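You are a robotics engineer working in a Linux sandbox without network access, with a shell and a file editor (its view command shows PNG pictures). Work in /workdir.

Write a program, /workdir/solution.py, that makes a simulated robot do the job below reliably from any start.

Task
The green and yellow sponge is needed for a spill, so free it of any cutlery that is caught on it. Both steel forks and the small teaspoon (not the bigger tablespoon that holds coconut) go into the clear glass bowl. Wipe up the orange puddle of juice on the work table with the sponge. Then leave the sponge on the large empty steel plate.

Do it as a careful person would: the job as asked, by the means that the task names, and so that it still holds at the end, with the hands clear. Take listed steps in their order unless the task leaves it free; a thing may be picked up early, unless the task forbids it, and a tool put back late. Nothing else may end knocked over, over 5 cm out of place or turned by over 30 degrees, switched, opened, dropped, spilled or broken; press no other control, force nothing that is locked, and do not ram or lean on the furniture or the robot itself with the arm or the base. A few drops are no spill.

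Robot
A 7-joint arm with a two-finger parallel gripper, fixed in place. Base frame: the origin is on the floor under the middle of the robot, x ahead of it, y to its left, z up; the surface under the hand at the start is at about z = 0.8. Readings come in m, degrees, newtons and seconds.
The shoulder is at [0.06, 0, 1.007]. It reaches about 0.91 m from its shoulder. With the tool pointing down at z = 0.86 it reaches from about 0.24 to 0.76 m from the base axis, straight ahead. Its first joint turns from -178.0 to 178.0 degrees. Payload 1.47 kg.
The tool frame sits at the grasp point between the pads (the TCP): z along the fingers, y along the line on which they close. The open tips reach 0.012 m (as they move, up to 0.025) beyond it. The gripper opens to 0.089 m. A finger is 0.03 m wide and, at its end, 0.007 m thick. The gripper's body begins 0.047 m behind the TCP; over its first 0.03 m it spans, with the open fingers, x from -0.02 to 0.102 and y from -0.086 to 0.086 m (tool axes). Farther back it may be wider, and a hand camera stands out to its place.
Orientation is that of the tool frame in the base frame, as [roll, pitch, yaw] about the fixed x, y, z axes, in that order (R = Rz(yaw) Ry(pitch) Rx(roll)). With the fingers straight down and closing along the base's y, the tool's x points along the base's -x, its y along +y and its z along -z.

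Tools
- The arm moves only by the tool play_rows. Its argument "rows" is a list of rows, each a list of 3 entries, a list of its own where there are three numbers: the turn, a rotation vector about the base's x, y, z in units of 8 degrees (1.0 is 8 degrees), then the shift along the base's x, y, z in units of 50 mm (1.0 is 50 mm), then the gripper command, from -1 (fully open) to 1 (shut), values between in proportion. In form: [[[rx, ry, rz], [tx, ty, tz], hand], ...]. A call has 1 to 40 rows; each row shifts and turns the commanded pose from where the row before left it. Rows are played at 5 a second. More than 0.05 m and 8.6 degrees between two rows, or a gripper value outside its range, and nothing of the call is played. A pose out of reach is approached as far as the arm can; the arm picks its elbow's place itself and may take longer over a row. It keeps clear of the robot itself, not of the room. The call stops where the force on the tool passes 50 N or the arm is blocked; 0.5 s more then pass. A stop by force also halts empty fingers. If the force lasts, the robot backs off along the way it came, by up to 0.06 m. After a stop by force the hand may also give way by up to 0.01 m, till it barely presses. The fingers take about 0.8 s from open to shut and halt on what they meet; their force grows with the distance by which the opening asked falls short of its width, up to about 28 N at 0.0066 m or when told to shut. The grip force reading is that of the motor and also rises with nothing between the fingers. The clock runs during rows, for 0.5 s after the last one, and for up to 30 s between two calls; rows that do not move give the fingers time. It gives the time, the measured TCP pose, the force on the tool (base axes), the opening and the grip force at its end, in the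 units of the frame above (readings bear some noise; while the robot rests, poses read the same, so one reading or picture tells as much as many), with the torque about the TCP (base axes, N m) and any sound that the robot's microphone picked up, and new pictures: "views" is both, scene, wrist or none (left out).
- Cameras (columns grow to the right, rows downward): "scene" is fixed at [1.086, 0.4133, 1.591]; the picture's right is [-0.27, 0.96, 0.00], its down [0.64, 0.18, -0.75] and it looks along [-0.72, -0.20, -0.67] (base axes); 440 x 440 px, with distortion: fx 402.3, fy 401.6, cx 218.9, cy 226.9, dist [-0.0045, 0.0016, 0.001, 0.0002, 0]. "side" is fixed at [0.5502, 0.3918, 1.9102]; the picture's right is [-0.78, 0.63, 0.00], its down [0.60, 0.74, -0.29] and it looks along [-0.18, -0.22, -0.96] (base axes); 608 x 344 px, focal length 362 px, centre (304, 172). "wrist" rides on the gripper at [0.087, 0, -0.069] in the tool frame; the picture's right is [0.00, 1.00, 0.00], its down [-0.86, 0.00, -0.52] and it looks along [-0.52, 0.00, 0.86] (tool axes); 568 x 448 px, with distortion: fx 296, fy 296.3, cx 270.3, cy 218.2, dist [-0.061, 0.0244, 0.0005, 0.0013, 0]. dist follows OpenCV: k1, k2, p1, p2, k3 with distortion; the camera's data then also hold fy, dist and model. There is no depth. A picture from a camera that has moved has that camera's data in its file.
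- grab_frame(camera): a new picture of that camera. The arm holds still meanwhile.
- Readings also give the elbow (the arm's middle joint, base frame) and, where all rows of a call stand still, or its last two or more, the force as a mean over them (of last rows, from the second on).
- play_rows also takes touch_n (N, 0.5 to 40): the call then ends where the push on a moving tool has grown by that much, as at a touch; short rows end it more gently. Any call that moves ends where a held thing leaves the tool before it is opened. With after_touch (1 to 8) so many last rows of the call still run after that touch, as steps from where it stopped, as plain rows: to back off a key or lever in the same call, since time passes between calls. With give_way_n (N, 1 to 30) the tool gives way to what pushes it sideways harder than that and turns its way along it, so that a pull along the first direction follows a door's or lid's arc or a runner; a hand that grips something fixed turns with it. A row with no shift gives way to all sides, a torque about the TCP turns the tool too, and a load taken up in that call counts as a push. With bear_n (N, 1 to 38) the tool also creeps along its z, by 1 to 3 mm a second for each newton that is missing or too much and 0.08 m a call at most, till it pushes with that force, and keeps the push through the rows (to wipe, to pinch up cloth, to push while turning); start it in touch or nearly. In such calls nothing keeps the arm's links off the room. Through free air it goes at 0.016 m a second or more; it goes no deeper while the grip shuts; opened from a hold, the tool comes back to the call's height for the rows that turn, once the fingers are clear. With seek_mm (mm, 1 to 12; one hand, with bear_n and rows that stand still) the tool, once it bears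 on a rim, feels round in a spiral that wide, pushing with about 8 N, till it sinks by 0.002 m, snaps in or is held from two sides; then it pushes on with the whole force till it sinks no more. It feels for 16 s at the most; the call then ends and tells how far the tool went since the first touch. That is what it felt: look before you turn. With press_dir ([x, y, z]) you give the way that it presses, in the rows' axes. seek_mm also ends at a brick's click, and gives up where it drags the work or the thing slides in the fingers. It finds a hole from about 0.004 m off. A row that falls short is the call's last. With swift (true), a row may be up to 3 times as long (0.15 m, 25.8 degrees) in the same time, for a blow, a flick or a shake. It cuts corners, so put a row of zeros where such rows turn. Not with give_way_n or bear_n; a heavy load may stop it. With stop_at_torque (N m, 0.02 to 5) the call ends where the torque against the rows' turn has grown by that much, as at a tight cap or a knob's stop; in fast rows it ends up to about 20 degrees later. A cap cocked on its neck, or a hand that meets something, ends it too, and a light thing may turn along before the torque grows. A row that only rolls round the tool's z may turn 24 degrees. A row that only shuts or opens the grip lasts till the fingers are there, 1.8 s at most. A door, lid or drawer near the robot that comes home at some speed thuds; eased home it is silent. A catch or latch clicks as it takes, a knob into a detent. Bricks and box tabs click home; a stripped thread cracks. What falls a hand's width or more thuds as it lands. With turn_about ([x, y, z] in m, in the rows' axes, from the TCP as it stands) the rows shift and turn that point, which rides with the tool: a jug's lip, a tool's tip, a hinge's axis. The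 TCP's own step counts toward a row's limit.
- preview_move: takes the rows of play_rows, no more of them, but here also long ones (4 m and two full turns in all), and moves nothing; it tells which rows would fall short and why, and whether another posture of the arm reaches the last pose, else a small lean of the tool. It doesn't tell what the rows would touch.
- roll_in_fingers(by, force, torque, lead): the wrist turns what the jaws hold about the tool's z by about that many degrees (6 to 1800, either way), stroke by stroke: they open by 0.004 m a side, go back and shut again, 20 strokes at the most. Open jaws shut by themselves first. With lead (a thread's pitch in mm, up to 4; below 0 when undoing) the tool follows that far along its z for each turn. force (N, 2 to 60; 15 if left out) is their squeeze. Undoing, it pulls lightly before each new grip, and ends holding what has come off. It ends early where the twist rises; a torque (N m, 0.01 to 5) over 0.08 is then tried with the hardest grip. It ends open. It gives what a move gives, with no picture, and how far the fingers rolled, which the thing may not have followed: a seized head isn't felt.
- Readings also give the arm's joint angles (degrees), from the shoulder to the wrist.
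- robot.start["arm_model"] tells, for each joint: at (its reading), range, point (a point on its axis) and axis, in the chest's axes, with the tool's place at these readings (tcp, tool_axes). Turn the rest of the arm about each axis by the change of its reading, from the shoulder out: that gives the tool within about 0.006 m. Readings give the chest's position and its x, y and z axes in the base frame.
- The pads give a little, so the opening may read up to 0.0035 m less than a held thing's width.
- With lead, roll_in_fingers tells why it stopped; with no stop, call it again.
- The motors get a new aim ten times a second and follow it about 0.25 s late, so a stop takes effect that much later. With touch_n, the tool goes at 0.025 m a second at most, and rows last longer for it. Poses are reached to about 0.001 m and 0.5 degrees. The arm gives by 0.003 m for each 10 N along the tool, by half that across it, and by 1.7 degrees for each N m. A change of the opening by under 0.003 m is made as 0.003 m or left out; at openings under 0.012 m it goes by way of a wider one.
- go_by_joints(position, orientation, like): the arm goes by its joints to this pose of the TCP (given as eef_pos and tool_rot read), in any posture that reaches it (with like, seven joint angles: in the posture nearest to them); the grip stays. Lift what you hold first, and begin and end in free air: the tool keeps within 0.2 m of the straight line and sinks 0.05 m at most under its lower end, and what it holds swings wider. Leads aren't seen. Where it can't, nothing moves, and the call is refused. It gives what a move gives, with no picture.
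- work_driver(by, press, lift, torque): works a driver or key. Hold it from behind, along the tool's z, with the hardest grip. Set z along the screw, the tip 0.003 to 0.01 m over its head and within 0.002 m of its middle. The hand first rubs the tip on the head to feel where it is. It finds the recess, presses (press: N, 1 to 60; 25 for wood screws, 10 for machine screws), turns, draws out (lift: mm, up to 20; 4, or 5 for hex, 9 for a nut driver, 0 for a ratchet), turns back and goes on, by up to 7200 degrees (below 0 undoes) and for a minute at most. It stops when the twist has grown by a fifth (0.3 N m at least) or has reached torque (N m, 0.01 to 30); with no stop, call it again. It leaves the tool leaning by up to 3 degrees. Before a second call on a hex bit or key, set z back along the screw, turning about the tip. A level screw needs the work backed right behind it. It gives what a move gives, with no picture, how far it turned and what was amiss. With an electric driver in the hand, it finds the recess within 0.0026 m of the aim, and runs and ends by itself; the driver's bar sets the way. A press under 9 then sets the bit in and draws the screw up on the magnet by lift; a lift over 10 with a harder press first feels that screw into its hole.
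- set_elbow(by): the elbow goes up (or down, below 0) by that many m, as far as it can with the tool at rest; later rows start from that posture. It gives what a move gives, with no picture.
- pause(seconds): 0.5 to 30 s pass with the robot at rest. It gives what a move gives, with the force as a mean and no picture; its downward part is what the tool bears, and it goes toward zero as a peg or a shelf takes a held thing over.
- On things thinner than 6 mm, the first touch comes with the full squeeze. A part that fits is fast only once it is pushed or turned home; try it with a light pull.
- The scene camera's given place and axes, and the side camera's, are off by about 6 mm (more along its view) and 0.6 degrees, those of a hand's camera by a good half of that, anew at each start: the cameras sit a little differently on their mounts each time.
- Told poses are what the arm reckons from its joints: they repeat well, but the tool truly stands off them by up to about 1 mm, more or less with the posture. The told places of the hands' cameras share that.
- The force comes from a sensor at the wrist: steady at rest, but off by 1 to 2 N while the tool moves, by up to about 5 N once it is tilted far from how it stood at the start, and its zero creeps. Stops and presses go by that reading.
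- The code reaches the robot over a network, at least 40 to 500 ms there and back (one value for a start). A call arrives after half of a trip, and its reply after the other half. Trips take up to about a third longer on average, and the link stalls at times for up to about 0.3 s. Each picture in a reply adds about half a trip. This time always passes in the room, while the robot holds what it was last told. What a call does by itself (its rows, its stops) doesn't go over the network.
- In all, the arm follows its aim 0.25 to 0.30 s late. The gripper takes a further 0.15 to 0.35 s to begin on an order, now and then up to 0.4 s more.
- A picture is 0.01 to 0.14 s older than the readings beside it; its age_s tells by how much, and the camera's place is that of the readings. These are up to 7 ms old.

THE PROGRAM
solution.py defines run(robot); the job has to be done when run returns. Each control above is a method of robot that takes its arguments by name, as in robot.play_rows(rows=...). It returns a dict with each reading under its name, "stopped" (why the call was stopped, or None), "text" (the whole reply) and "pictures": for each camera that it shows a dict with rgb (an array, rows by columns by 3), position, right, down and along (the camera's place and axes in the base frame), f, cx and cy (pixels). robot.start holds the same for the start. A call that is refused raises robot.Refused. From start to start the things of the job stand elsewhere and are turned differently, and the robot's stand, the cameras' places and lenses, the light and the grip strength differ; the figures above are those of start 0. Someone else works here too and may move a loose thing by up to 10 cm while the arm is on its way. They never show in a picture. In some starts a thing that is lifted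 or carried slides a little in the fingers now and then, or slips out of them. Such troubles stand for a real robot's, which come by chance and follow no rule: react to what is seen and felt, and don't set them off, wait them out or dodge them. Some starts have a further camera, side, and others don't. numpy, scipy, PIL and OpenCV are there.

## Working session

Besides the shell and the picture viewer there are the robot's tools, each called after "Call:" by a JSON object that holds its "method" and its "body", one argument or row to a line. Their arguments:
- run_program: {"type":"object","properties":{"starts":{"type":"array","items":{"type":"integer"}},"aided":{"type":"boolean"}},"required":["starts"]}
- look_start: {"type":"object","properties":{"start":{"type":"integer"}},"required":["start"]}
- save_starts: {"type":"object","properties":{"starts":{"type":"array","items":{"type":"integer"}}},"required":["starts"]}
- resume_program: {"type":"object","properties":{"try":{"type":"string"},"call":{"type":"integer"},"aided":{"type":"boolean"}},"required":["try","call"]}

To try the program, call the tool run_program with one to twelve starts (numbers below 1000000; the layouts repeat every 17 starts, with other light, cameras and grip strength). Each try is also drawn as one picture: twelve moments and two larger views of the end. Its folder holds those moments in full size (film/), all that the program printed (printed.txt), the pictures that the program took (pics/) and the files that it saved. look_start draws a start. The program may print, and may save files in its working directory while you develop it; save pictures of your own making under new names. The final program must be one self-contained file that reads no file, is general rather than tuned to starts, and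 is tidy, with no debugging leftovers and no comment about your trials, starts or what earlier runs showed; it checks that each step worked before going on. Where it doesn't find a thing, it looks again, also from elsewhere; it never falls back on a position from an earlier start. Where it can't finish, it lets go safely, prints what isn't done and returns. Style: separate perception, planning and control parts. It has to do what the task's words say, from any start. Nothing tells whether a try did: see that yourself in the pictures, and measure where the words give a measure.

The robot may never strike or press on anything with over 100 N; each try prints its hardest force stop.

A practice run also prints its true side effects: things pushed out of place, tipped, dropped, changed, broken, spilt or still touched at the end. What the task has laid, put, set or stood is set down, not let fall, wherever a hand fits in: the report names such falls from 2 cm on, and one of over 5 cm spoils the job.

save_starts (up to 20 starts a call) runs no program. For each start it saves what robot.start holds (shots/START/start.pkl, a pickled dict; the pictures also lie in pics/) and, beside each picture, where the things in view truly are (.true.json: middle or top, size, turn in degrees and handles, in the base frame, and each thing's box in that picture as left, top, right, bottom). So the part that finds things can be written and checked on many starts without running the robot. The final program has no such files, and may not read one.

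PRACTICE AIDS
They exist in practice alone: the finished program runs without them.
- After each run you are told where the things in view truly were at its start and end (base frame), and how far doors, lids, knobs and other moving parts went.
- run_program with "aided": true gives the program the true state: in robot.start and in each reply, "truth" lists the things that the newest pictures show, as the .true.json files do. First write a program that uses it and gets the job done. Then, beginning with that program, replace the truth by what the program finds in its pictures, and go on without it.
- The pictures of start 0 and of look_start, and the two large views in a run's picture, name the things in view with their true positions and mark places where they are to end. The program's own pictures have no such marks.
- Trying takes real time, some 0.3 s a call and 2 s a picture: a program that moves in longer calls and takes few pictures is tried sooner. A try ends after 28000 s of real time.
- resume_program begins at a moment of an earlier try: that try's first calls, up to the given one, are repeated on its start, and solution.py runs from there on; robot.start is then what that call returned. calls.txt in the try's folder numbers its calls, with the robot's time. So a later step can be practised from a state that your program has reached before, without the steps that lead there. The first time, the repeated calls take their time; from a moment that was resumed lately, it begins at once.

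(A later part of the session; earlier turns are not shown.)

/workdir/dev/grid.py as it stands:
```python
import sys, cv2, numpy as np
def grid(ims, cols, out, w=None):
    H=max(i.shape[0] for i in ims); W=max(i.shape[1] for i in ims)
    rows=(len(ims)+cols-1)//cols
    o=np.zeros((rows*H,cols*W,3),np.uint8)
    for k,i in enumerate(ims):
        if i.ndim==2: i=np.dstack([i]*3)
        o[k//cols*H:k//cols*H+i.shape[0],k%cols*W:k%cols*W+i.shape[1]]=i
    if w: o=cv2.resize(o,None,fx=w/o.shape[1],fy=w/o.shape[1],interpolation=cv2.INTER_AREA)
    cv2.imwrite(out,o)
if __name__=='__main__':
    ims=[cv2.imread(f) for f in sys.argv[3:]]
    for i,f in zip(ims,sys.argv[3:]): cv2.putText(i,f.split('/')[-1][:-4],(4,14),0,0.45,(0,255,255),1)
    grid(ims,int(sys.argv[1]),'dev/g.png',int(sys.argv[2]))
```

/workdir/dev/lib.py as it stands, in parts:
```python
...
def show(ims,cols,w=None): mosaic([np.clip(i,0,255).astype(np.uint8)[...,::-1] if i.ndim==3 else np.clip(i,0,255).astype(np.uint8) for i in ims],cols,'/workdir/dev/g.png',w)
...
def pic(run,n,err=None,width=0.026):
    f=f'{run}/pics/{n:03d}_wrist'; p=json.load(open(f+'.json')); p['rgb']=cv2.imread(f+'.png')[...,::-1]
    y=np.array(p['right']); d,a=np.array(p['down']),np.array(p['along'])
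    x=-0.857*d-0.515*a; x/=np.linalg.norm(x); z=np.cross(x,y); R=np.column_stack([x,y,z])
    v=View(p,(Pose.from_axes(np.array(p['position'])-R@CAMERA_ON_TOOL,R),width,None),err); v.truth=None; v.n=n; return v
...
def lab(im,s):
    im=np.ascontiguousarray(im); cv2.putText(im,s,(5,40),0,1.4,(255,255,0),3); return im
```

View /workdir/dev/g_pairs.png

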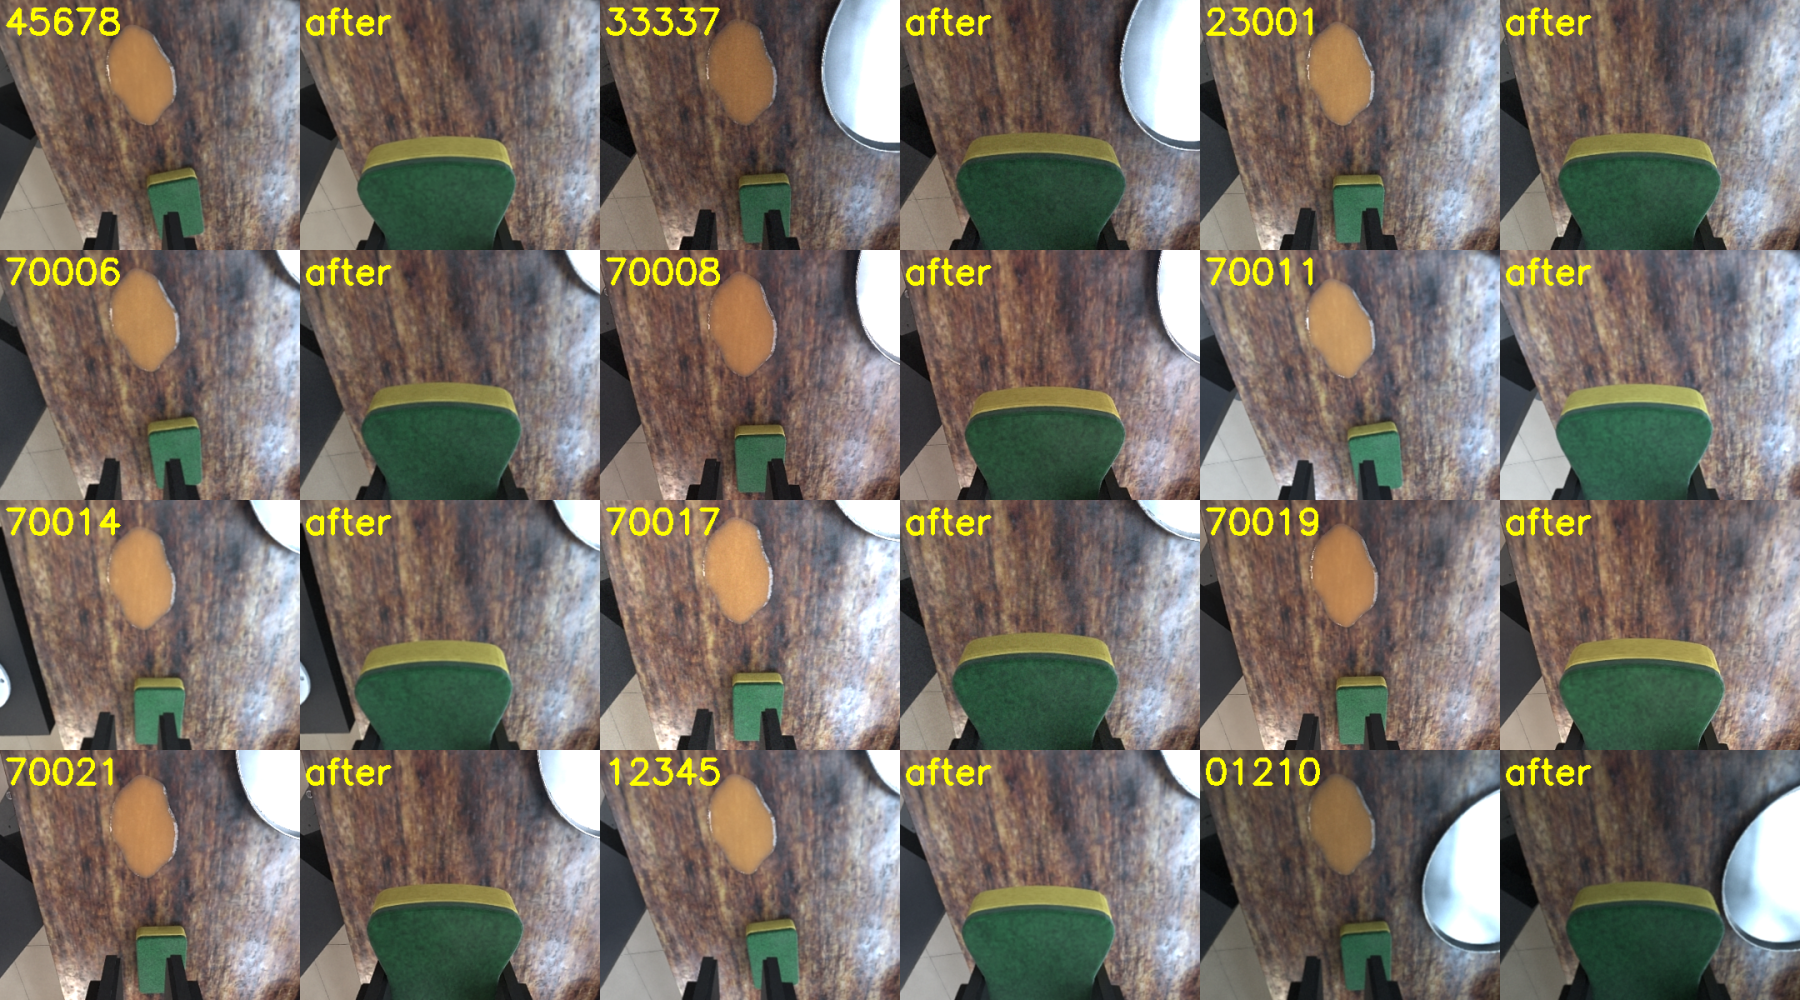

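View /workdir/dev/g_a.png

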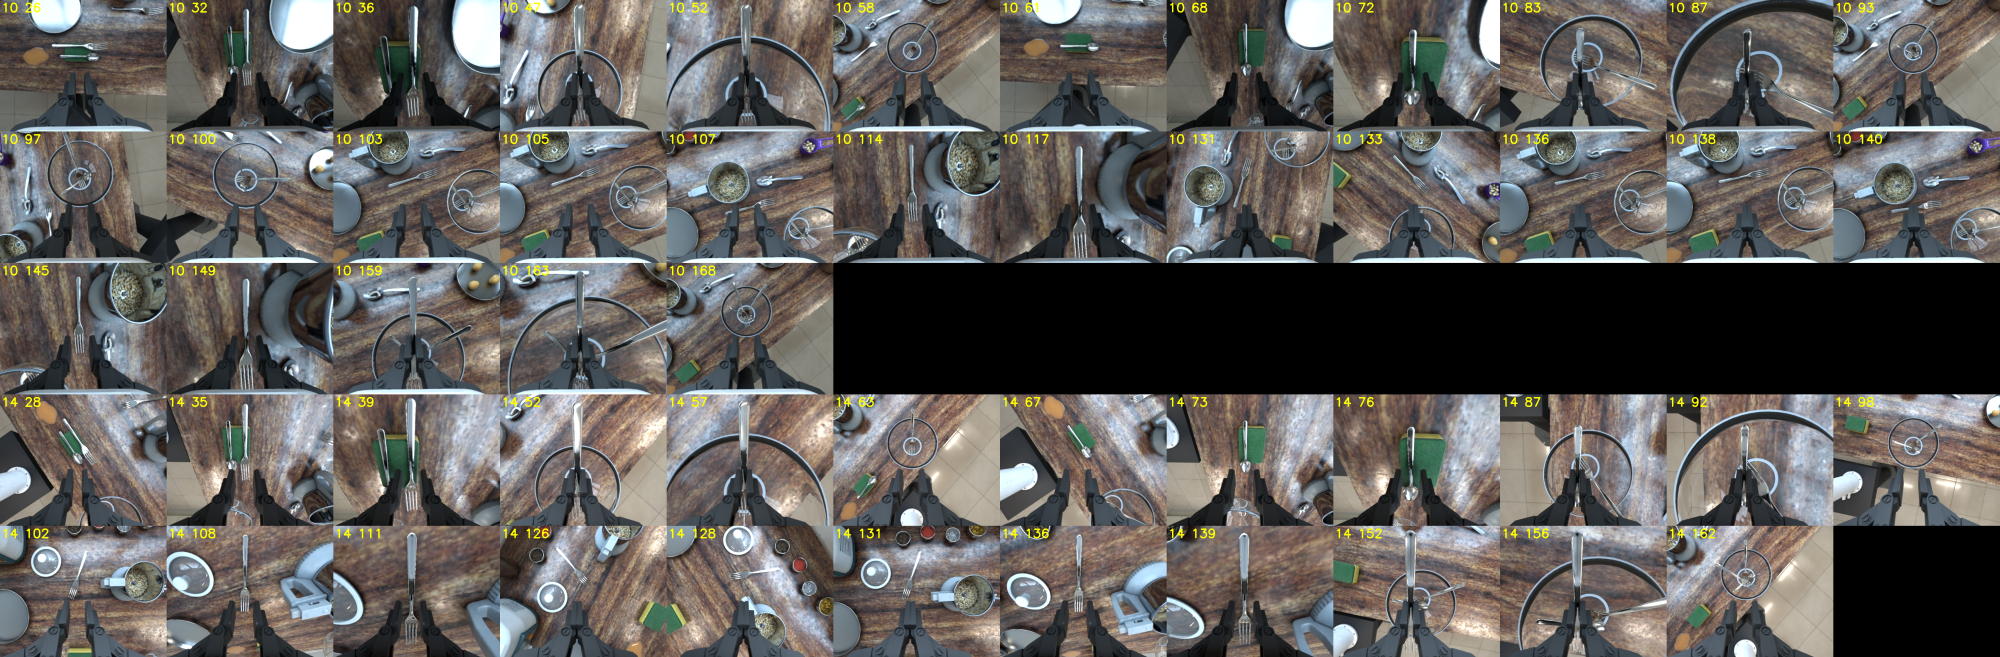

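View /workdir/dev/g_b.png

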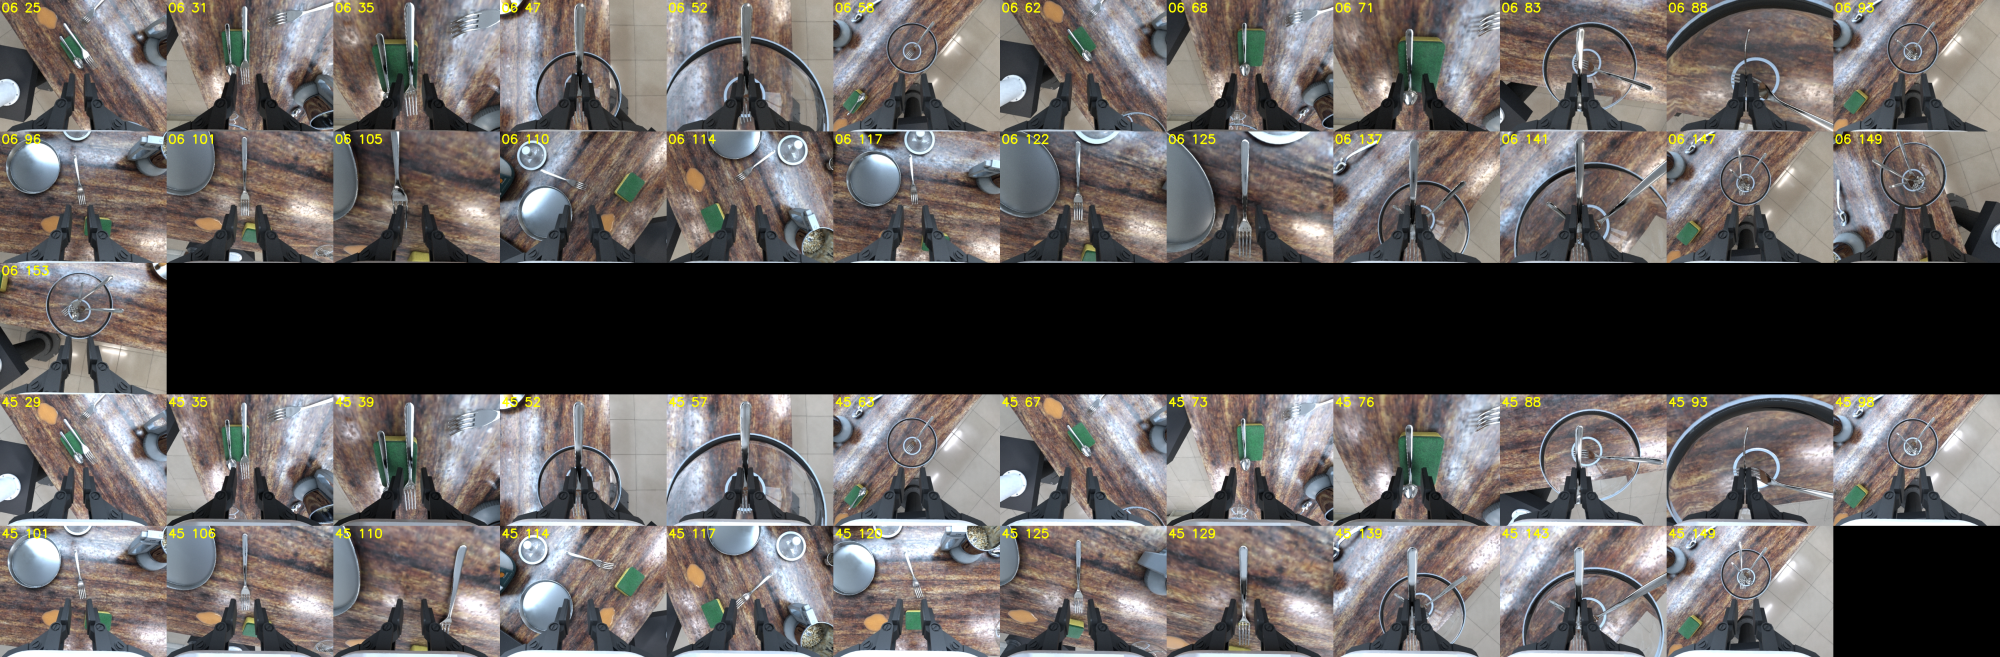

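```bash
cd /workdir && head -c 600 runs/047_start901210/calls.txt; echo; ls runs/047_start901210; echo; sed -n 100,122p runs/047_start901210/calls.txt | cut -c1-330; echo; sed -n 96,118p runs/047_start70014/calls.txt | cut -c1-330
```

```text
1 2.3 s play_rows
2 6.5 s play_rows
3 7.9 s go_by_joints
4 8.0 s grab_frame
5 10.0 s play_rows
6 10.1 s grab_frame
7 12.7 s play_rows
8 12.7 s grab_frame
9 14.6 s play_rows
10 14.6 s grab_frame
11 16.6 s play_rows
12 16.7 s grab_frame
13 19.3 s play_rows
14 19.4 s grab_frame
15 21.4 s play_rows
16 23.3 s go_by_joints
17 23.4 s grab_frame
18 25.3 s play_rows
19 25.3 s grab_frame
20 58.7 s play_rows
21 58.8 s grab_frame
22 61.1 s preview_move
23 62.5 s play_rows
24 66.7 s play_rows
25 67.8 s play_rows
26 67.9 s grab_frame
27 69.0 s play_rows
28 73.0 s play_rows
29 73.1 s grab_frame
30 74.3 s pla
calls.txt
film
film.png
pics
printed.txt
solution.py

100 222.7 s play_rows
101 223.5 s play_rows
102 225.1 s play_rows
103 226.4 s play_rows
104 227.1 s preview_move
105 228.5 s play_rows
106 229.9 s play_rows
107 230.9 s play_rows
108 237.1 s play_rows
109 237.1 s grab_frame
110 241.9 s play_rows
111 242.0 s grab_frame
112 267.6 s play_rows
113 267.7 s grab_frame
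114 270.2 s play_rows
115 270.3 s grab_frame
116 271.6 s play_rows
117 271.7 s grab_frame
118 272.5 s preview_move
119 274.1 s play_rows
120 278.4 s play_rows
121 279.8 s play_rows
122 279.9 s grab_frame

96 232.3 s preview_move
97 234.2 s play_rows
98 235.8 s play_rows
99 236.9 s play_rows
100 239.4 s play_rows
101 241.2 s go_by_joints
102 241.5 s grab_frame
103 246.4 s play_rows
104 246.7 s grab_frame
105 269.4 s play_rows
106 269.6 s grab_frame
107 271.9 s preview_move
108 273.5 s play_rows
109 275.6 s play_rows
110 277.4 s play_rows
111 277.7 s grab_frame
112 279.1 s play_rows
113 283.4 s play_rows
114 283.6 s grab_frame
115 285.0 s play_rows
116 286.4 s play_rows
117 290.6 s play_rows
118 291.6 s play_rows
```

```bash
cd /workdir && grep -n "def pick_piece\|def take_piece\|def grip_piece\|def lift\|def holds\|def take\|def pinch\|def carry\|def fetch" solution.py; grep -n "^class \|^def \|^    def " solution.py | sed -n 95,200p
```

```text
1407:    def take_posture(self, goal):
1711:    def take_sponge(self):
696:def find_in_bowl(view, bowl, kind, stowed):
714:def colour_layers(rgb):
718:def is_green(red, green, blue):
724:def is_yellow(red, green, blue):
728:def find_sponge(views, grid):
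748:def shows_sponge(view):
755:def find_puddle(views, grid):
769:def resembles(colours, colour, tolerance):
775:class Spill:
778:    def __init__(self, views, grid, cells):
784:    def widened(self, margin):
787:    def left_in(self, view):
798:def find_spill(views, place):
808:def table_evidence(views, grid):
825:class Terrain:
828:    def __init__(self, places):
837:    def carve(self, views, known_points):
855:    def near(self, points, margin):
862:    def put_dish(self, dish, place):
866:    def put_sponge(self, sponge):
869:    def put_piece(self, points):
875:    def intrusion(self, points, margin=0.0):
887:class Scene:
891:    def __init__(self):
903:    def missing(self, besides=()):
910:    def next_piece(self):
918:    def note_dish(self, dish, place):
924:    def note_survey(self, views, grid):
930:    def note_close_look(self, views, place):
936:    def note(self, views, grid, allowed, close):
953:    def is_plausible(self, piece):
959:    def note_cutlery(self, edges, allowed, sponge, close):
972:    def known_points(self):
978:    def terrain(self, places, views, leaving_out=None):
1006:def cheapest_first(ranked):
1011:def in_reach(pose):
1018:def within_reach(pose):
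1025:def aloft(pose):
1030:def at_ease(pose):
1035:def between(start, goal, step, turn):
1045:def route(start, goal):
1056:def pivoted(body):
1063:def skimming(path, body, terrain, dish, place):
1073:def hazard(path, terrain):
1080:def plan_carry(start, goal, body, terrain, dish, place):
1093:def survey_stations(middle, number):
1101:def overhead(place, turns=(0, 60, -60, 90, -90), height=0.34):
1109:def flanks(piece):
1115:def past_the_sponge(place):
1121:def crowding(terrain, pose, hand, floor):
1130:class Pinch:
1138:    def side(self):
1142:    def pose(self, piece):
1148:    def awkwardness(self, piece):
1159:def is_hemmed_in(piece, terrain):
1163:def plan_pinches(piece, terrain, failed):
1176:def deepest(pose, sponge):
1184:def plan_shove(piece, sponge):
1196:def plan_rakes(piece, terrain):
1214:def plan_into_bowl(piece, pinch, held, taken_at, bowl, terrain, shunned):
1233:def laid_piece(piece, pose, held, pinch):
1240:def sponge_grip(sponge, turn, along=0.0):
1244:def plan_sponge_grips(sponge, terrain):
1246:    def cost(way):
1254:def plan_wipe(wet, held, terrain):
1276:def plan_onto_plate(held, plate, terrain):
1293:class Setback(Exception):
1297:class FellShort(Setback):
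1301:class Arm:
1304:    def __init__(self, robot):
1311:    def pose(self):
1319:    def tips_z(self):
1324:    def body(self):
1329:    def is_gripping(self):
1332:    def rows(self, path):
1336:    def path(self, goals, step):
1342:    def play(self, path, **options):
1358:    def move(self, goal, step=0.025, **options):
1363:    def feel_down(self, goal, step, force):
1367:    def rise(self):
1371:    def back_out(self):
1376:    def withdraw(self):
1380:    def glide(self, stops):
1387:    def fly(self, stops):
1395:    def unwind(self):
1402:    def travel(self, goal):
1407:    def take_posture(self, goal):
1418:    def reaches(self, goal):
1427:    def grip(self, width):
1431:    def release(self, width):
1435:    def sweep(self, start, end):
1444:    def rub(self, corners, force):
1449:    def look(self):
1453:    def look_from(self, pose):
1464:class Hopeless(Exception):
1468:class Job:
1474:    def __init__(self, robot):
1485:    def survey(self):
1509:    def find(self, getter):
1515:    def look_from_both_sides(self, place):
1518:    def look_around(self, place):
1521:    def dish_shift(self, dish):
1531:    def go_over(self, dish, plan):
1550:    def is_still_there(self, dish):
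1554:    def first_in_reach(self, options, pose_of=lambda pose: pose):
1563:    def stow_cutlery(self):
```

```bash
cd /workdir && sed -n 1560,1712p solution.py; echo; sed -n 88,101p runs/047_start901210/calls.txt; ls runs/047_start901210/pics | grep wrist.png | tr '\n' ' '; echo; sed -n 84,102p runs/047_start70014/calls.txt; echo; sed -n 114,126p runs/047_start70014/calls.txt
```

```text
    # ---- cutlery ----

    def stow_cutlery(self):
        """Bring piece after piece to the bowl, seeking those whose place is not known."""
        while self.scene.missing():
            self.find(lambda: self.scene.dishes[BOWL])
            if self.scene.loose:
                self.put_in_bowl(*self.pick_up(self.scene.next_piece()))
            else:
                self.seek_cutlery()

    def seek_cutlery(self):
        """Look for lost pieces beside the sponge, then over the whole table, then in the bowl."""
        if self.scene.sponge is not None:
            self.look_around(self.scene.sponge.place)
        if not self.scene.loose:
            self.survey()
        if not self.scene.loose:
            self.count_bowl()

    def pick_up(self, known):
        """Take a piece by its neck; give it as last seen, and the way it is held."""
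        arm, self.focus = self.arm, known.place
        view = arm.look_from(overhead(known.place))
        piece = confirm(known, view)
        if piece is None:
            self.scene.refuted.append(known)
            raise Setback(f"the {known.kind.name} is not where it was")
        views = [*self.scene.survey_views, view]
        terrain = self.scene.terrain([piece.place], views, leaving_out=known)
        if is_hemmed_in(piece, terrain):
            views += [arm.look_from(pose) for pose in flanks(piece)]
            terrain = self.scene.terrain([piece.place], views, leaving_out=known)
        self.make_room(piece, terrain)
        pinch = self.first_in_reach(plan_pinches(piece, terrain, self.failed_pinches), lambda way: way.pose(piece))
        try:
            piece = self.straddle(piece, pinch)
            self.close_on(piece)
        except Setback:
            self.failed_pinches.append(pinch)
            raise
        self.scene.loose.remove(known)
        self.taken_at, self.focus, arm.held = arm.pose, None, arm.pose.to_tool(piece.points)
        arm.back_out()
        return piece, pinch

    def make_room(self, piece, terrain):
        """Push aside a sponge that leaves no room for a finger, or rake out a piece that the fingers fail to get at."""
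        stroke = plan_shove(piece, self.scene.sponge)
        if stroke is None and len(self.failed_pinches) > 1 and not piece.is_raised and is_hemmed_in(piece, terrain):
            stroke = self.first_in_reach(plan_rakes(piece, terrain), lambda ends: ends[0])
        if stroke is not None:
            self.failed_pinches = []
            self.arm.sweep(*stroke)
            raise Setback(f"room had to be made for taking the {piece.kind.name}")

    def straddle(self, piece, pinch):
        """Bring the finger tips down on both sides of a piece, just clear of what it lies on; give it as last seen."""
        arm = self.arm
        arm.grip(LOOK_OPENING)
        arm.travel(pinch.pose(piece))
        arm.move(pinch.pose(piece).backed(0.11))
        piece = self.follow(piece)
        arm.move(pinch.pose(piece).backed(0.1))
        if arm.feel_down(pinch.pose(piece).backed(0.018), 0.005, 3.5):
            raise Setback(f"something is in the way of the {piece.kind.name}")
        if not piece.outline.slope:     # a propped piece points at the camera from here
            piece = self.follow(piece)
        pose = pinch.pose(piece)
        arm.move(pose.backed(0.015), 0.005)
        arm.grip(PINCH_OPENING)
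        arm.feel_down(deepest(pose, self.scene.sponge), 0.001, 1.5)
        arm.move(arm.pose.backed(0.0015 if arm.tips_z > TABLE_Z + 0.015 else 0.0008))
        return piece

    def close_on(self, piece):
        self.arm.grip(0.0)
        if not self.arm.is_gripping:
            self.arm.grip(PINCH_OPENING)
            raise Setback(f"the fingers missed the {piece.kind.name}")

    def follow(self, piece):
        """Look again at a piece under the hand."""
        piece = refit(piece, [self.arm.look()], 0.008, 3)
        if piece.score < 0.45 * piece.kind.least_fit:
            raise Setback(f"the {piece.kind.name} has been moved")
        return piece

    def put_in_bowl(self, piece, pinch):
        """Lower the held piece until it touches deep in the bowl, and only then let go."""
        arm = self.arm
        shunned = [other.yaw + pinch.turn for other in self.scene.stowed]

        def plan(bowl, terrain):
            return plan_into_bowl(piece, pinch, arm.held, self.taken_at, bowl, terrain, shunned)

        for slack in (0.015, 0.02, 0.025, 0.035):
            pose = self.go_over(BOWL, plan)
            arm.move(pose.at_height(min(arm.pose.place[2], pose.place[2] + 0.1)))
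            if not arm.feel_down(pose.shifted(0.02 * UP), 0.005, 3.5):
                arm.feel_down(pose.shifted(-0.015 * UP), 0.002, 2.0)
            if self.is_still_there(BOWL) and arm.pose.place[2] < pose.place[2] + slack:
                break
            shunned.append(pose.heading)
        else:
            raise Setback(f"the {piece.kind.name} does not go down into the bowl")
        laid = laid_piece(piece, arm.pose, arm.held, pinch)
        self.failed_pinches, self.focus = [], self.scene.dishes[BOWL]
        arm.release(RELEASE_OPENING)
        arm.withdraw()
        self.check_bowl(laid)

    def check_bowl(self, laid):
        """See that a piece let go in the bowl has stayed there; if it is hidden, that it lies nowhere around."""
        scene, bowl = self.scene, self.scene.dishes[BOWL]
        seen = find_in_bowl(self.look_into_bowl(), bowl, laid.kind, scene.stowed)
        if seen is None:
            views = self.look_from_both_sides(bowl)
            seen = next(filter(None, (find_in_bowl(view, bowl, laid.kind, scene.stowed) for view in views)), None)
            if seen is None:
                self.note_strays(views, bowl)
        if laid.kind in scene.missing(besides=scene.loose):
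            scene.stowed.append(seen or laid)

    def note_strays(self, views, place):
        """Take note of pieces that have newly turned up around a place, if a look from above bears them out."""
        scene, known = self.scene, list(self.scene.loose)
        scene.note_close_look(views, place)
        scene.loose = [piece for piece in scene.loose if any(piece.coincides(other) for other in known)
                       or confirm(piece, self.arm.look_from(overhead(piece.place)))]

    def look_into_bowl(self, turn=0):
        return self.arm.look_from(overhead(self.scene.dishes[BOWL], (turn, 60, -60, 90, -90), height=0.42))

    def count_bowl(self):
        """Take note of lost pieces that have fallen into the bowl, which is seen from a new side after each survey."""
        scene, view = self.scene, self.look_into_bowl((-60, 0, 60)[self.surveys % 3])
        for kind in scene.missing(besides=scene.loose):
            seen = find_in_bowl(view, scene.dishes[BOWL], kind, scene.stowed)
            scene.stowed += [] if seen is None else [seen]

    # ---- sponge ----

    def hold_sponge(self):
        """Take the sponge if the hand is empty, and see that it is between the fingers."""
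        if self.arm.held is None:
            self.take_sponge()
        if not shows_sponge(self.arm.look()):
            raise Setback("what the hand holds is not the sponge")

    def take_sponge(self):
        """Take the sponge across its width, once its top is seen to be bare."""

88 201.7 s grab_frame
89 202.5 s preview_move
90 203.5 s play_rows
91 208.1 s play_rows
92 209.4 s go_by_joints
93 210.8 s play_rows
94 210.9 s grab_frame
95 212.1 s play_rows
96 216.1 s play_rows
97 216.1 s grab_frame
98 217.3 s play_rows
99 218.7 s play_rows
100 222.7 s play_rows
101 223.5 s play_rows
000_wrist.png 005_wrist.png 007_wrist.png 010_wrist.png 012_wrist.png 014_wrist.png 017_wrist.png 020_wrist.png 023_wrist.png 026_wrist.png 032_wrist.png 036_wrist.png 047_wrist.png 052_wrist.png 058_wrist.png 061_wrist.png 068_wrist.png 072_wrist.png 083_wrist.png 087_wrist.png 093_wrist.png 097_wrist.png 100_wrist.png 103_wrist.png 105_wrist.png 107_wrist.png 114_wrist.png 117_wrist.png 131_wrist.png 133_wrist.png 136_wrist.png 138_wrist.png 140_wrist.png 145_wrist.png 149_wrist.png 159_wrist.png 163_wrist.png 168_wrist.png 171_wrist.png 173_wrist.png 178_wrist.png 181_wrist.png 186_wrist.png 200_wrist.png 201_wrist.png 208_wrist.png 215_wrist.png 
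84 211.6 s play_rows
85 213.3 s play_rows
86 213.5 s grab_frame
87 215.0 s play_rows
88 219.3 s play_rows
89 219.5 s grab_frame
90 220.9 s play_rows
91 222.5 s play_rows
92 226.7 s play_rows
93 227.7 s play_rows
94 229.5 s play_rows
95 231.2 s play_rows
96 232.3 s preview_move
97 234.2 s play_rows
98 235.8 s play_rows
99 236.9 s play_rows
100 239.4 s play_rows
101 241.2 s go_by_joints
102 241.5 s grab_frame

114 283.6 s grab_frame
115 285.0 s play_rows
116 286.4 s play_rows
117 290.6 s play_rows
118 291.6 s play_rows
119 293.2 s play_rows
120 294.8 s play_rows
121 296.1 s preview_move
122 298.5 s play_rows
123 304.2 s play_rows
124 305.9 s go_by_joints
125 306.2 s grab_frame
126 307.9 s play_rows
```

```bash
cd /workdir && sed -n 1340,1460p solution.py; sed -n 1528,1559p solution.py; sed -n 1790,1863p solution.py
```

```text
        return path

    def play(self, path, **options):
        """Follow a path; tell whether a touch that was asked for ended it."""
        rows = self.rows(path)
        for first in range(0, len(rows), 40):
            self.reading = self.robot.play_rows(rows=rows[first:first + 40], **options)
            stop, aim = self.reading["stopped"], path[min(first + 40, len(rows))]
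            if self.held is not None and not self.is_gripping:
                raise Setback("what the hand held has slipped out")
            if stop and "touch_n" in options and "changed by" in stop:
                return True
            if stop:
                raise Setback(f"the arm was stopped: {stop}")
            if apart(self.pose.place, aim.place) > 0.012 or abs(wrap(self.pose.heading - aim.heading)) > 6:
                raise FellShort("the arm fell short of a pose")
        return False

    def move(self, goal, step=0.025, **options):
        """Go to a pose nearby, turning the short way."""
        heading = self.pose.heading + wrap(goal.heading - self.pose.heading)
        return self.play(self.path([replace(goal, heading=heading)], step), **options)

    def feel_down(self, goal, step, force):
        """Go toward a pose until the hand touches something; tell whether it did."""
        return self.move(goal, step, touch_n=force)

    def rise(self):
        if self.pose.place[2] < CRUISE_Z - 0.01:
            self.move(within_reach(self.pose.at_height(CRUISE_Z)))

    def back_out(self):
        """Back away a little along the fingers."""
        if self.pose.place[2] < CRUISE_Z - 0.05:
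            self.move(self.pose.backed(0.04), 0.012)

    def withdraw(self):
        self.back_out()
        self.rise()

    def glide(self, stops):
        """Go through these poses; tell whether the arm got to the last without its elbow swinging out."""
        with contextlib.suppress(FellShort):
            self.play(self.path(stops, 0.04 if self.held is None else 0.025))
            return abs(self.reading["joint angles"][2]) < 30
        return False

    def fly(self, stops):
        """Go through high poses; if the arm cannot, go to the last by the joints, or set out anew once unwound."""
        goal = stops[-1]
        if not (self.glide(stops) or self.take_posture(goal)):
            self.unwind()
            if not self.take_posture(goal):
                self.play(self.path(route(self.pose, goal), 0.025))

    def unwind(self):
        """Bring the joints back to the middle of their ranges."""
        goal = at_ease(self.pose)
        if not self.take_posture(goal):
            self.glide([goal])
            self.take_posture(goal)

    def travel(self, goal):
        """Go high over everything to a pose, or to the nearest one above it."""
        self.rise()
        self.fly(route(self.pose, aloft(goal)))

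    def take_posture(self, goal):
        """Go to a high pose with the elbow up; tell whether the robot could."""
        orientation = Rotation.from_matrix(goal.axes).as_euler("xyz", degrees=True)
        like = [azimuth(goal.place), -30, 0, 120, 0, 60, azimuth(goal.place) - goal.heading]
        try:
            self.reading = self.robot.go_by_joints(position=goal.place.tolist(), orientation=orientation.tolist(),
                                                   like=like)
        except self.robot.Refused:
            return False
        return True

    def reaches(self, goal):
        """Ask the robot whether it can go to a low pose by the usual way."""
        stops = route(self.pose, aloft(goal))
        goal = replace(goal, heading=stops[-1].heading)
        path = [self.pose]
        for stop in (*stops, goal):
            path += between(path[-1], stop, 0.1, 25.0)[1:]
        return "fall short" not in self.robot.preview_move(rows=self.rows(path))["text"]

    def grip(self, width):
        self.finger_command = float(np.clip(1 - 2 * width / FULLY_OPEN, -1, 1))
        self.reading = self.robot.play_rows(rows=[[[0, 0, 0], [0, 0, 0], self.finger_command]] * 2)

    def release(self, width):
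        self.held = None
        self.grip(width)

    def sweep(self, start, end):
        """Bring the shut fingers down to start, or to just above what they meet, and draw them level to end."""
        self.grip(0.0)
        self.travel(start)
        self.move(start.backed(0.1))
        if self.feel_down(start.backed(0.015), 0.005, 3.0) or self.feel_down(start, 0.001, 1.5):
            self.move(self.pose.backed(0.001))
        self.move(end.at_height(self.pose.place[2]), 0.004, touch_n=6.0)

    def rub(self, corners, force):
        """Slide along these corners, bearing down with this force."""
        for corner in corners:
            self.move(corner.at_height(self.pose.place[2]), 0.008, bear_n=force)

    def look(self):
        picture = self.robot.grab_frame(camera="wrist")["pictures"]["wrist"]
        return View(picture, (self.pose, self.reading["width"], self.held), self.mounting)

    def look_from(self, pose):
        """Look from this pose, or from as near to it as the arm gets."""
        with contextlib.suppress(FellShort):
            self.travel(pose)
        return self.look()


# ======================================================================================
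        self.scene.note_dish(dish, place)
        return place - old

    def go_over(self, dish, plan):
        """Carry what is held to above its planned pose in a dish that is seen to be there; give that pose."""
        arm, scene = self.arm, self.scene
        for _ in range(4):
            place = scene.dishes[dish]
            terrain = scene.terrain([arm.pose.place, place], scene.survey_views)
            pose = self.first_in_reach(plan(place, terrain))
            path = plan_carry(arm.pose, pose, arm.body, terrain, dish, place)
            shift = self.dish_shift(dish) if path and arm.glide(path) else None
            if shift is None:
                arm.travel(pose.at_height(CRUISE_Z))
                shift = self.dish_shift(dish)
            if shift is None:
                self.look_around(place)
            elif np.linalg.norm(shift) < 0.015:
                return pose.shifted(shift)
        scene.dishes[dish] = None
        raise Setback(f"the {dish.name} is not where it was")

    def is_still_there(self, dish):
        shift = self.dish_shift(dish)
        return shift is not None and np.linalg.norm(shift) < 0.015

    def first_in_reach(self, options, pose_of=lambda pose: pose):
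        """The first planned option that the robot itself says it can reach."""
        for option in options[:15]:
            if self.arm.reaches(pose_of(option)):
                return option
        raise Setback("no pose for it is within reach")
            arm.feel_down(pose.shifted(-0.015 * UP), 0.003, 2.5)
            if arm.pose.place[2] < pose.place[2] + 0.016:
                break
        else:
            raise Setback("the sponge does not go down on the plate")
        self.focus = scene.dishes[PLATE]
        arm.release(0.08)
        arm.withdraw()
        scene.note_close_look([arm.look_from(overhead(self.focus))], self.focus)
        if scene.sponge is None or apart(scene.sponge.points, scene.dishes[PLATE]).max() > PLATE.radius:
            raise Setback("the sponge is not seen on the plate")

    # ---- setbacks ----

    def let_go(self):
        """Set down what is held where it was taken, and get clear."""
        arm = self.arm
        if arm.held is not None and arm.is_gripping:
            self.focus = self.taken_at.place
            arm.travel(self.taken_at)
            arm.move(self.taken_at.backed(0.05))
            arm.feel_down(self.taken_at.at_height(TABLE_Z + 0.02), 0.002, 3.0)
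        if self.focus is None:
            self.focus = arm.pose.place
        if arm.is_gripping:
            arm.release(FULLY_OPEN if arm.reading["width"] > LOOK_OPENING else LOOK_OPENING)
        arm.held = None
        arm.withdraw()

    def recover(self):
        """Get clear, and look afresh at where the trouble was."""
        self.let_go()
        self.look_around(self.focus)
        bowl = self.scene.dishes[BOWL]
        if bowl is not None and apart(bowl, self.focus) < Scene.CLOSE_RANGE and self.scene.missing(self.scene.loose):
            self.count_bowl()
        self.focus = None

    def persist(self, step):
        """Do a step, looking again after each setback; give what went wrong if it stays undone."""
        trouble = None
        for _ in range(self.ATTEMPTS):
            try:
                if trouble is not None:
                    self.recover()
                step()
                return None
            except (Setback, self.robot.Refused) as error:
                trouble = error
            except Hopeless as error:
                return error
        return trouble

    def attempt(self, step):
        """Persist with a step; if it stays undone, let go safely and give the reason."""
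        self.surveys = 0
        trouble = self.persist(step)
        if trouble is not None:
            self.persist(self.let_go)
        return trouble


def run(robot):
    """Do the steps in their order; a lost piece that turns up later is still put into the bowl."""
    job = Job(robot)
    cutlery = job.attempt(job.stow_cutlery)
    juice = job.attempt(job.wipe_juice)
    sponge = job.attempt(job.park_sponge)
    if job.scene.loose:
        cutlery = job.attempt(job.stow_cutlery)
    for trouble, aim in ((cutlery, "put the forks and the teaspoon into the bowl"), (juice, "wipe up the juice"),
                         (sponge, "leave the sponge on the plate")):
        if trouble is not None:
            print(f"Not done: {aim} ({trouble}).")
```

```bash
cd /workdir && cat > dev/t80.py <<'E'
exec(open('/workdir/dev/lib.py').read())
ims=[]
for run,ns in (('runs/047_start901210',(103,117,136,149)),('runs/047_start70014',(102,111,131,139))):
    ims+=[lab(pic(run,n).rgb*1.3,'%s %d'%(run[-5:],n)) for n in ns]
show(ims,4,1800)
E
python3 dev/t80.py
```

```text
(no output)
```

View /workdir/dev/g.png

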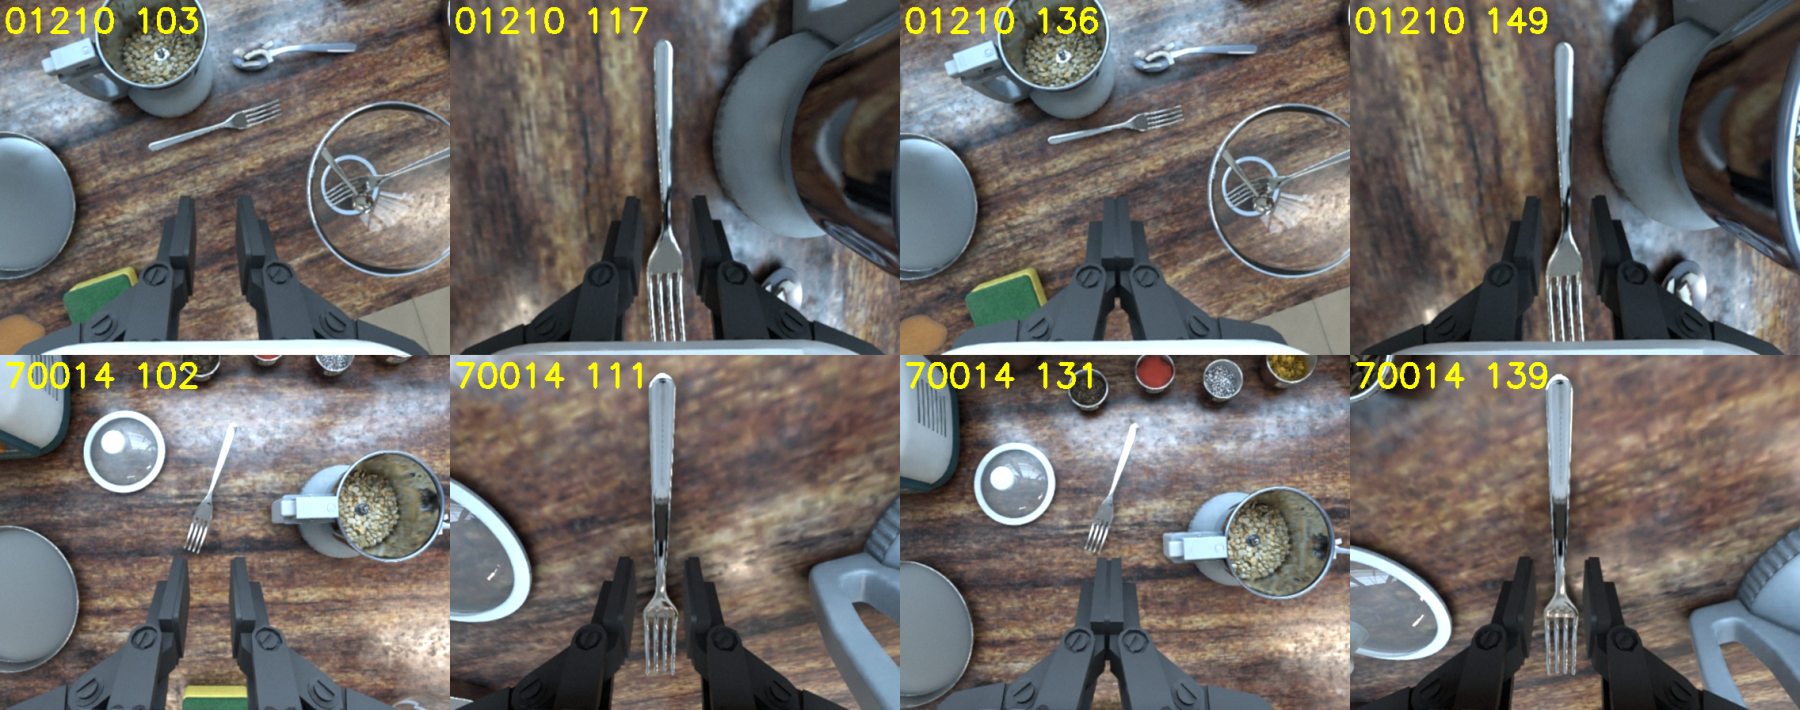

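```bash
cd /workdir && cat > dev/t81.py <<'E'
exec(open('/workdir/dev/lib.py').read())
run='runs/047_start70006'
show([lab(pic(run,n).rgb*1.3,'%d'%n) for n in (96,101,105,117,122,125)],3,1500)
E
python3 dev/t81.py; sed -n 80,92p runs/047_start70006/calls.txt
cmp solution.py runs/047_start70006/solution.py && echo "solution.py is the file that ran"
python3 -m py_compile solution.py && echo compiles
grep -nE "open\(|imread|np\.load|pickle|truth|imwrite|\.save\(|TODO|debug" solution.py; grep -niE "#.*(trial|start [0-9]|run [0-9]|earlier run)" solution.py; grep -n "print(" solution.py; grep -nE "^(import|from) " solution.py
```

```text
80 196.1 s play_rows
81 197.6 s play_rows
82 197.8 s grab_frame
83 199.0 s play_rows
84 203.1 s play_rows
85 203.3 s grab_frame
86 205.1 s play_rows
87 207.0 s play_rows
88 210.5 s play_rows
89 212.7 s go_by_joints
90 212.8 s grab_frame
91 217.6 s play_rows
92 219.6 s go_by_joints
solution.py is the file that ran
compiles
1863:            print(f"Not done: {aim} ({trouble}).")
7:import contextlib
8:import itertools
9:from dataclasses import dataclass, replace
11:import cv2
12:import numpy as np
13:from scipy import ndimage, optimize
14:from scipy.spatial.transform import Rotation
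```

View /workdir/dev/g.png

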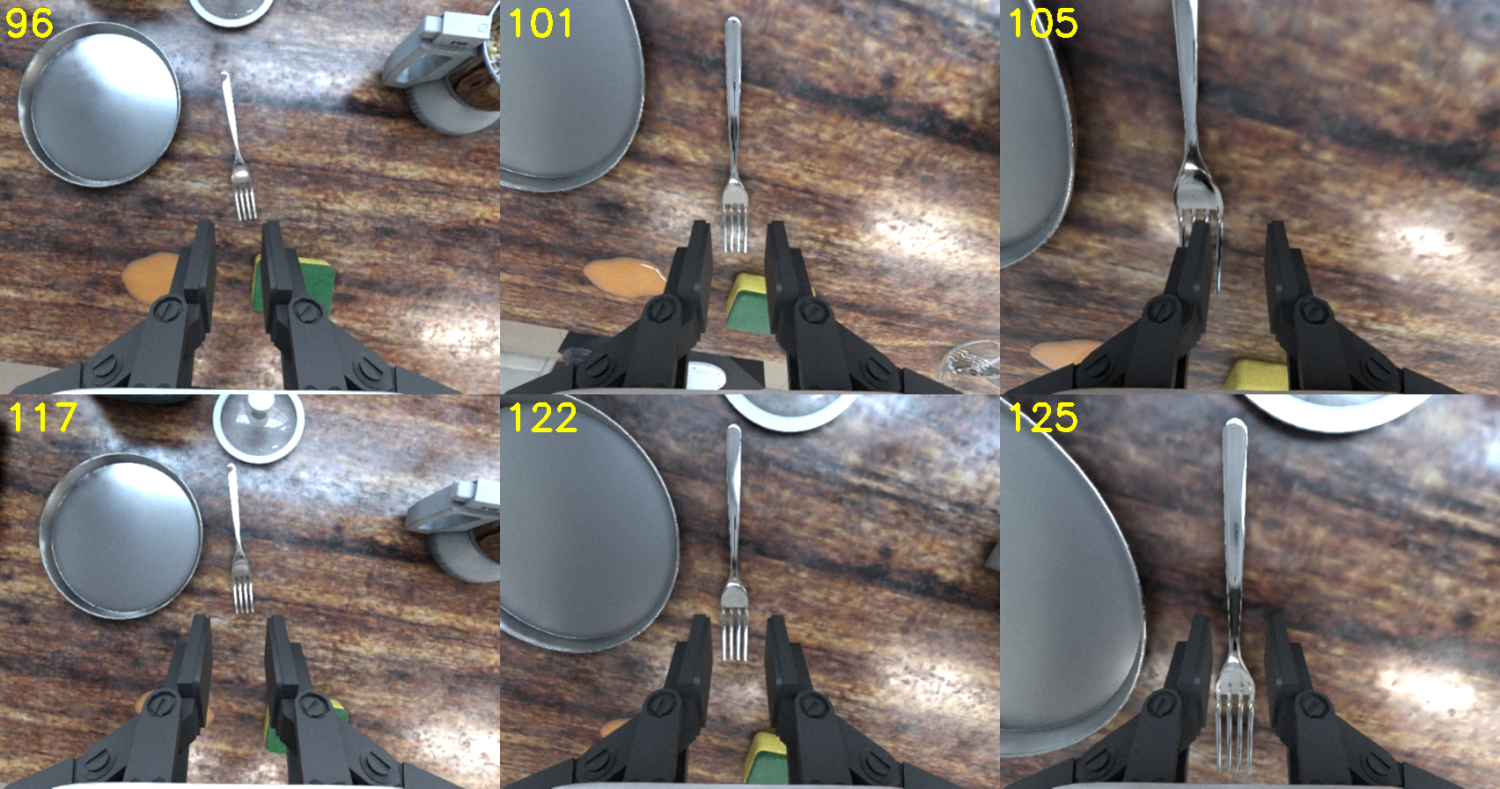

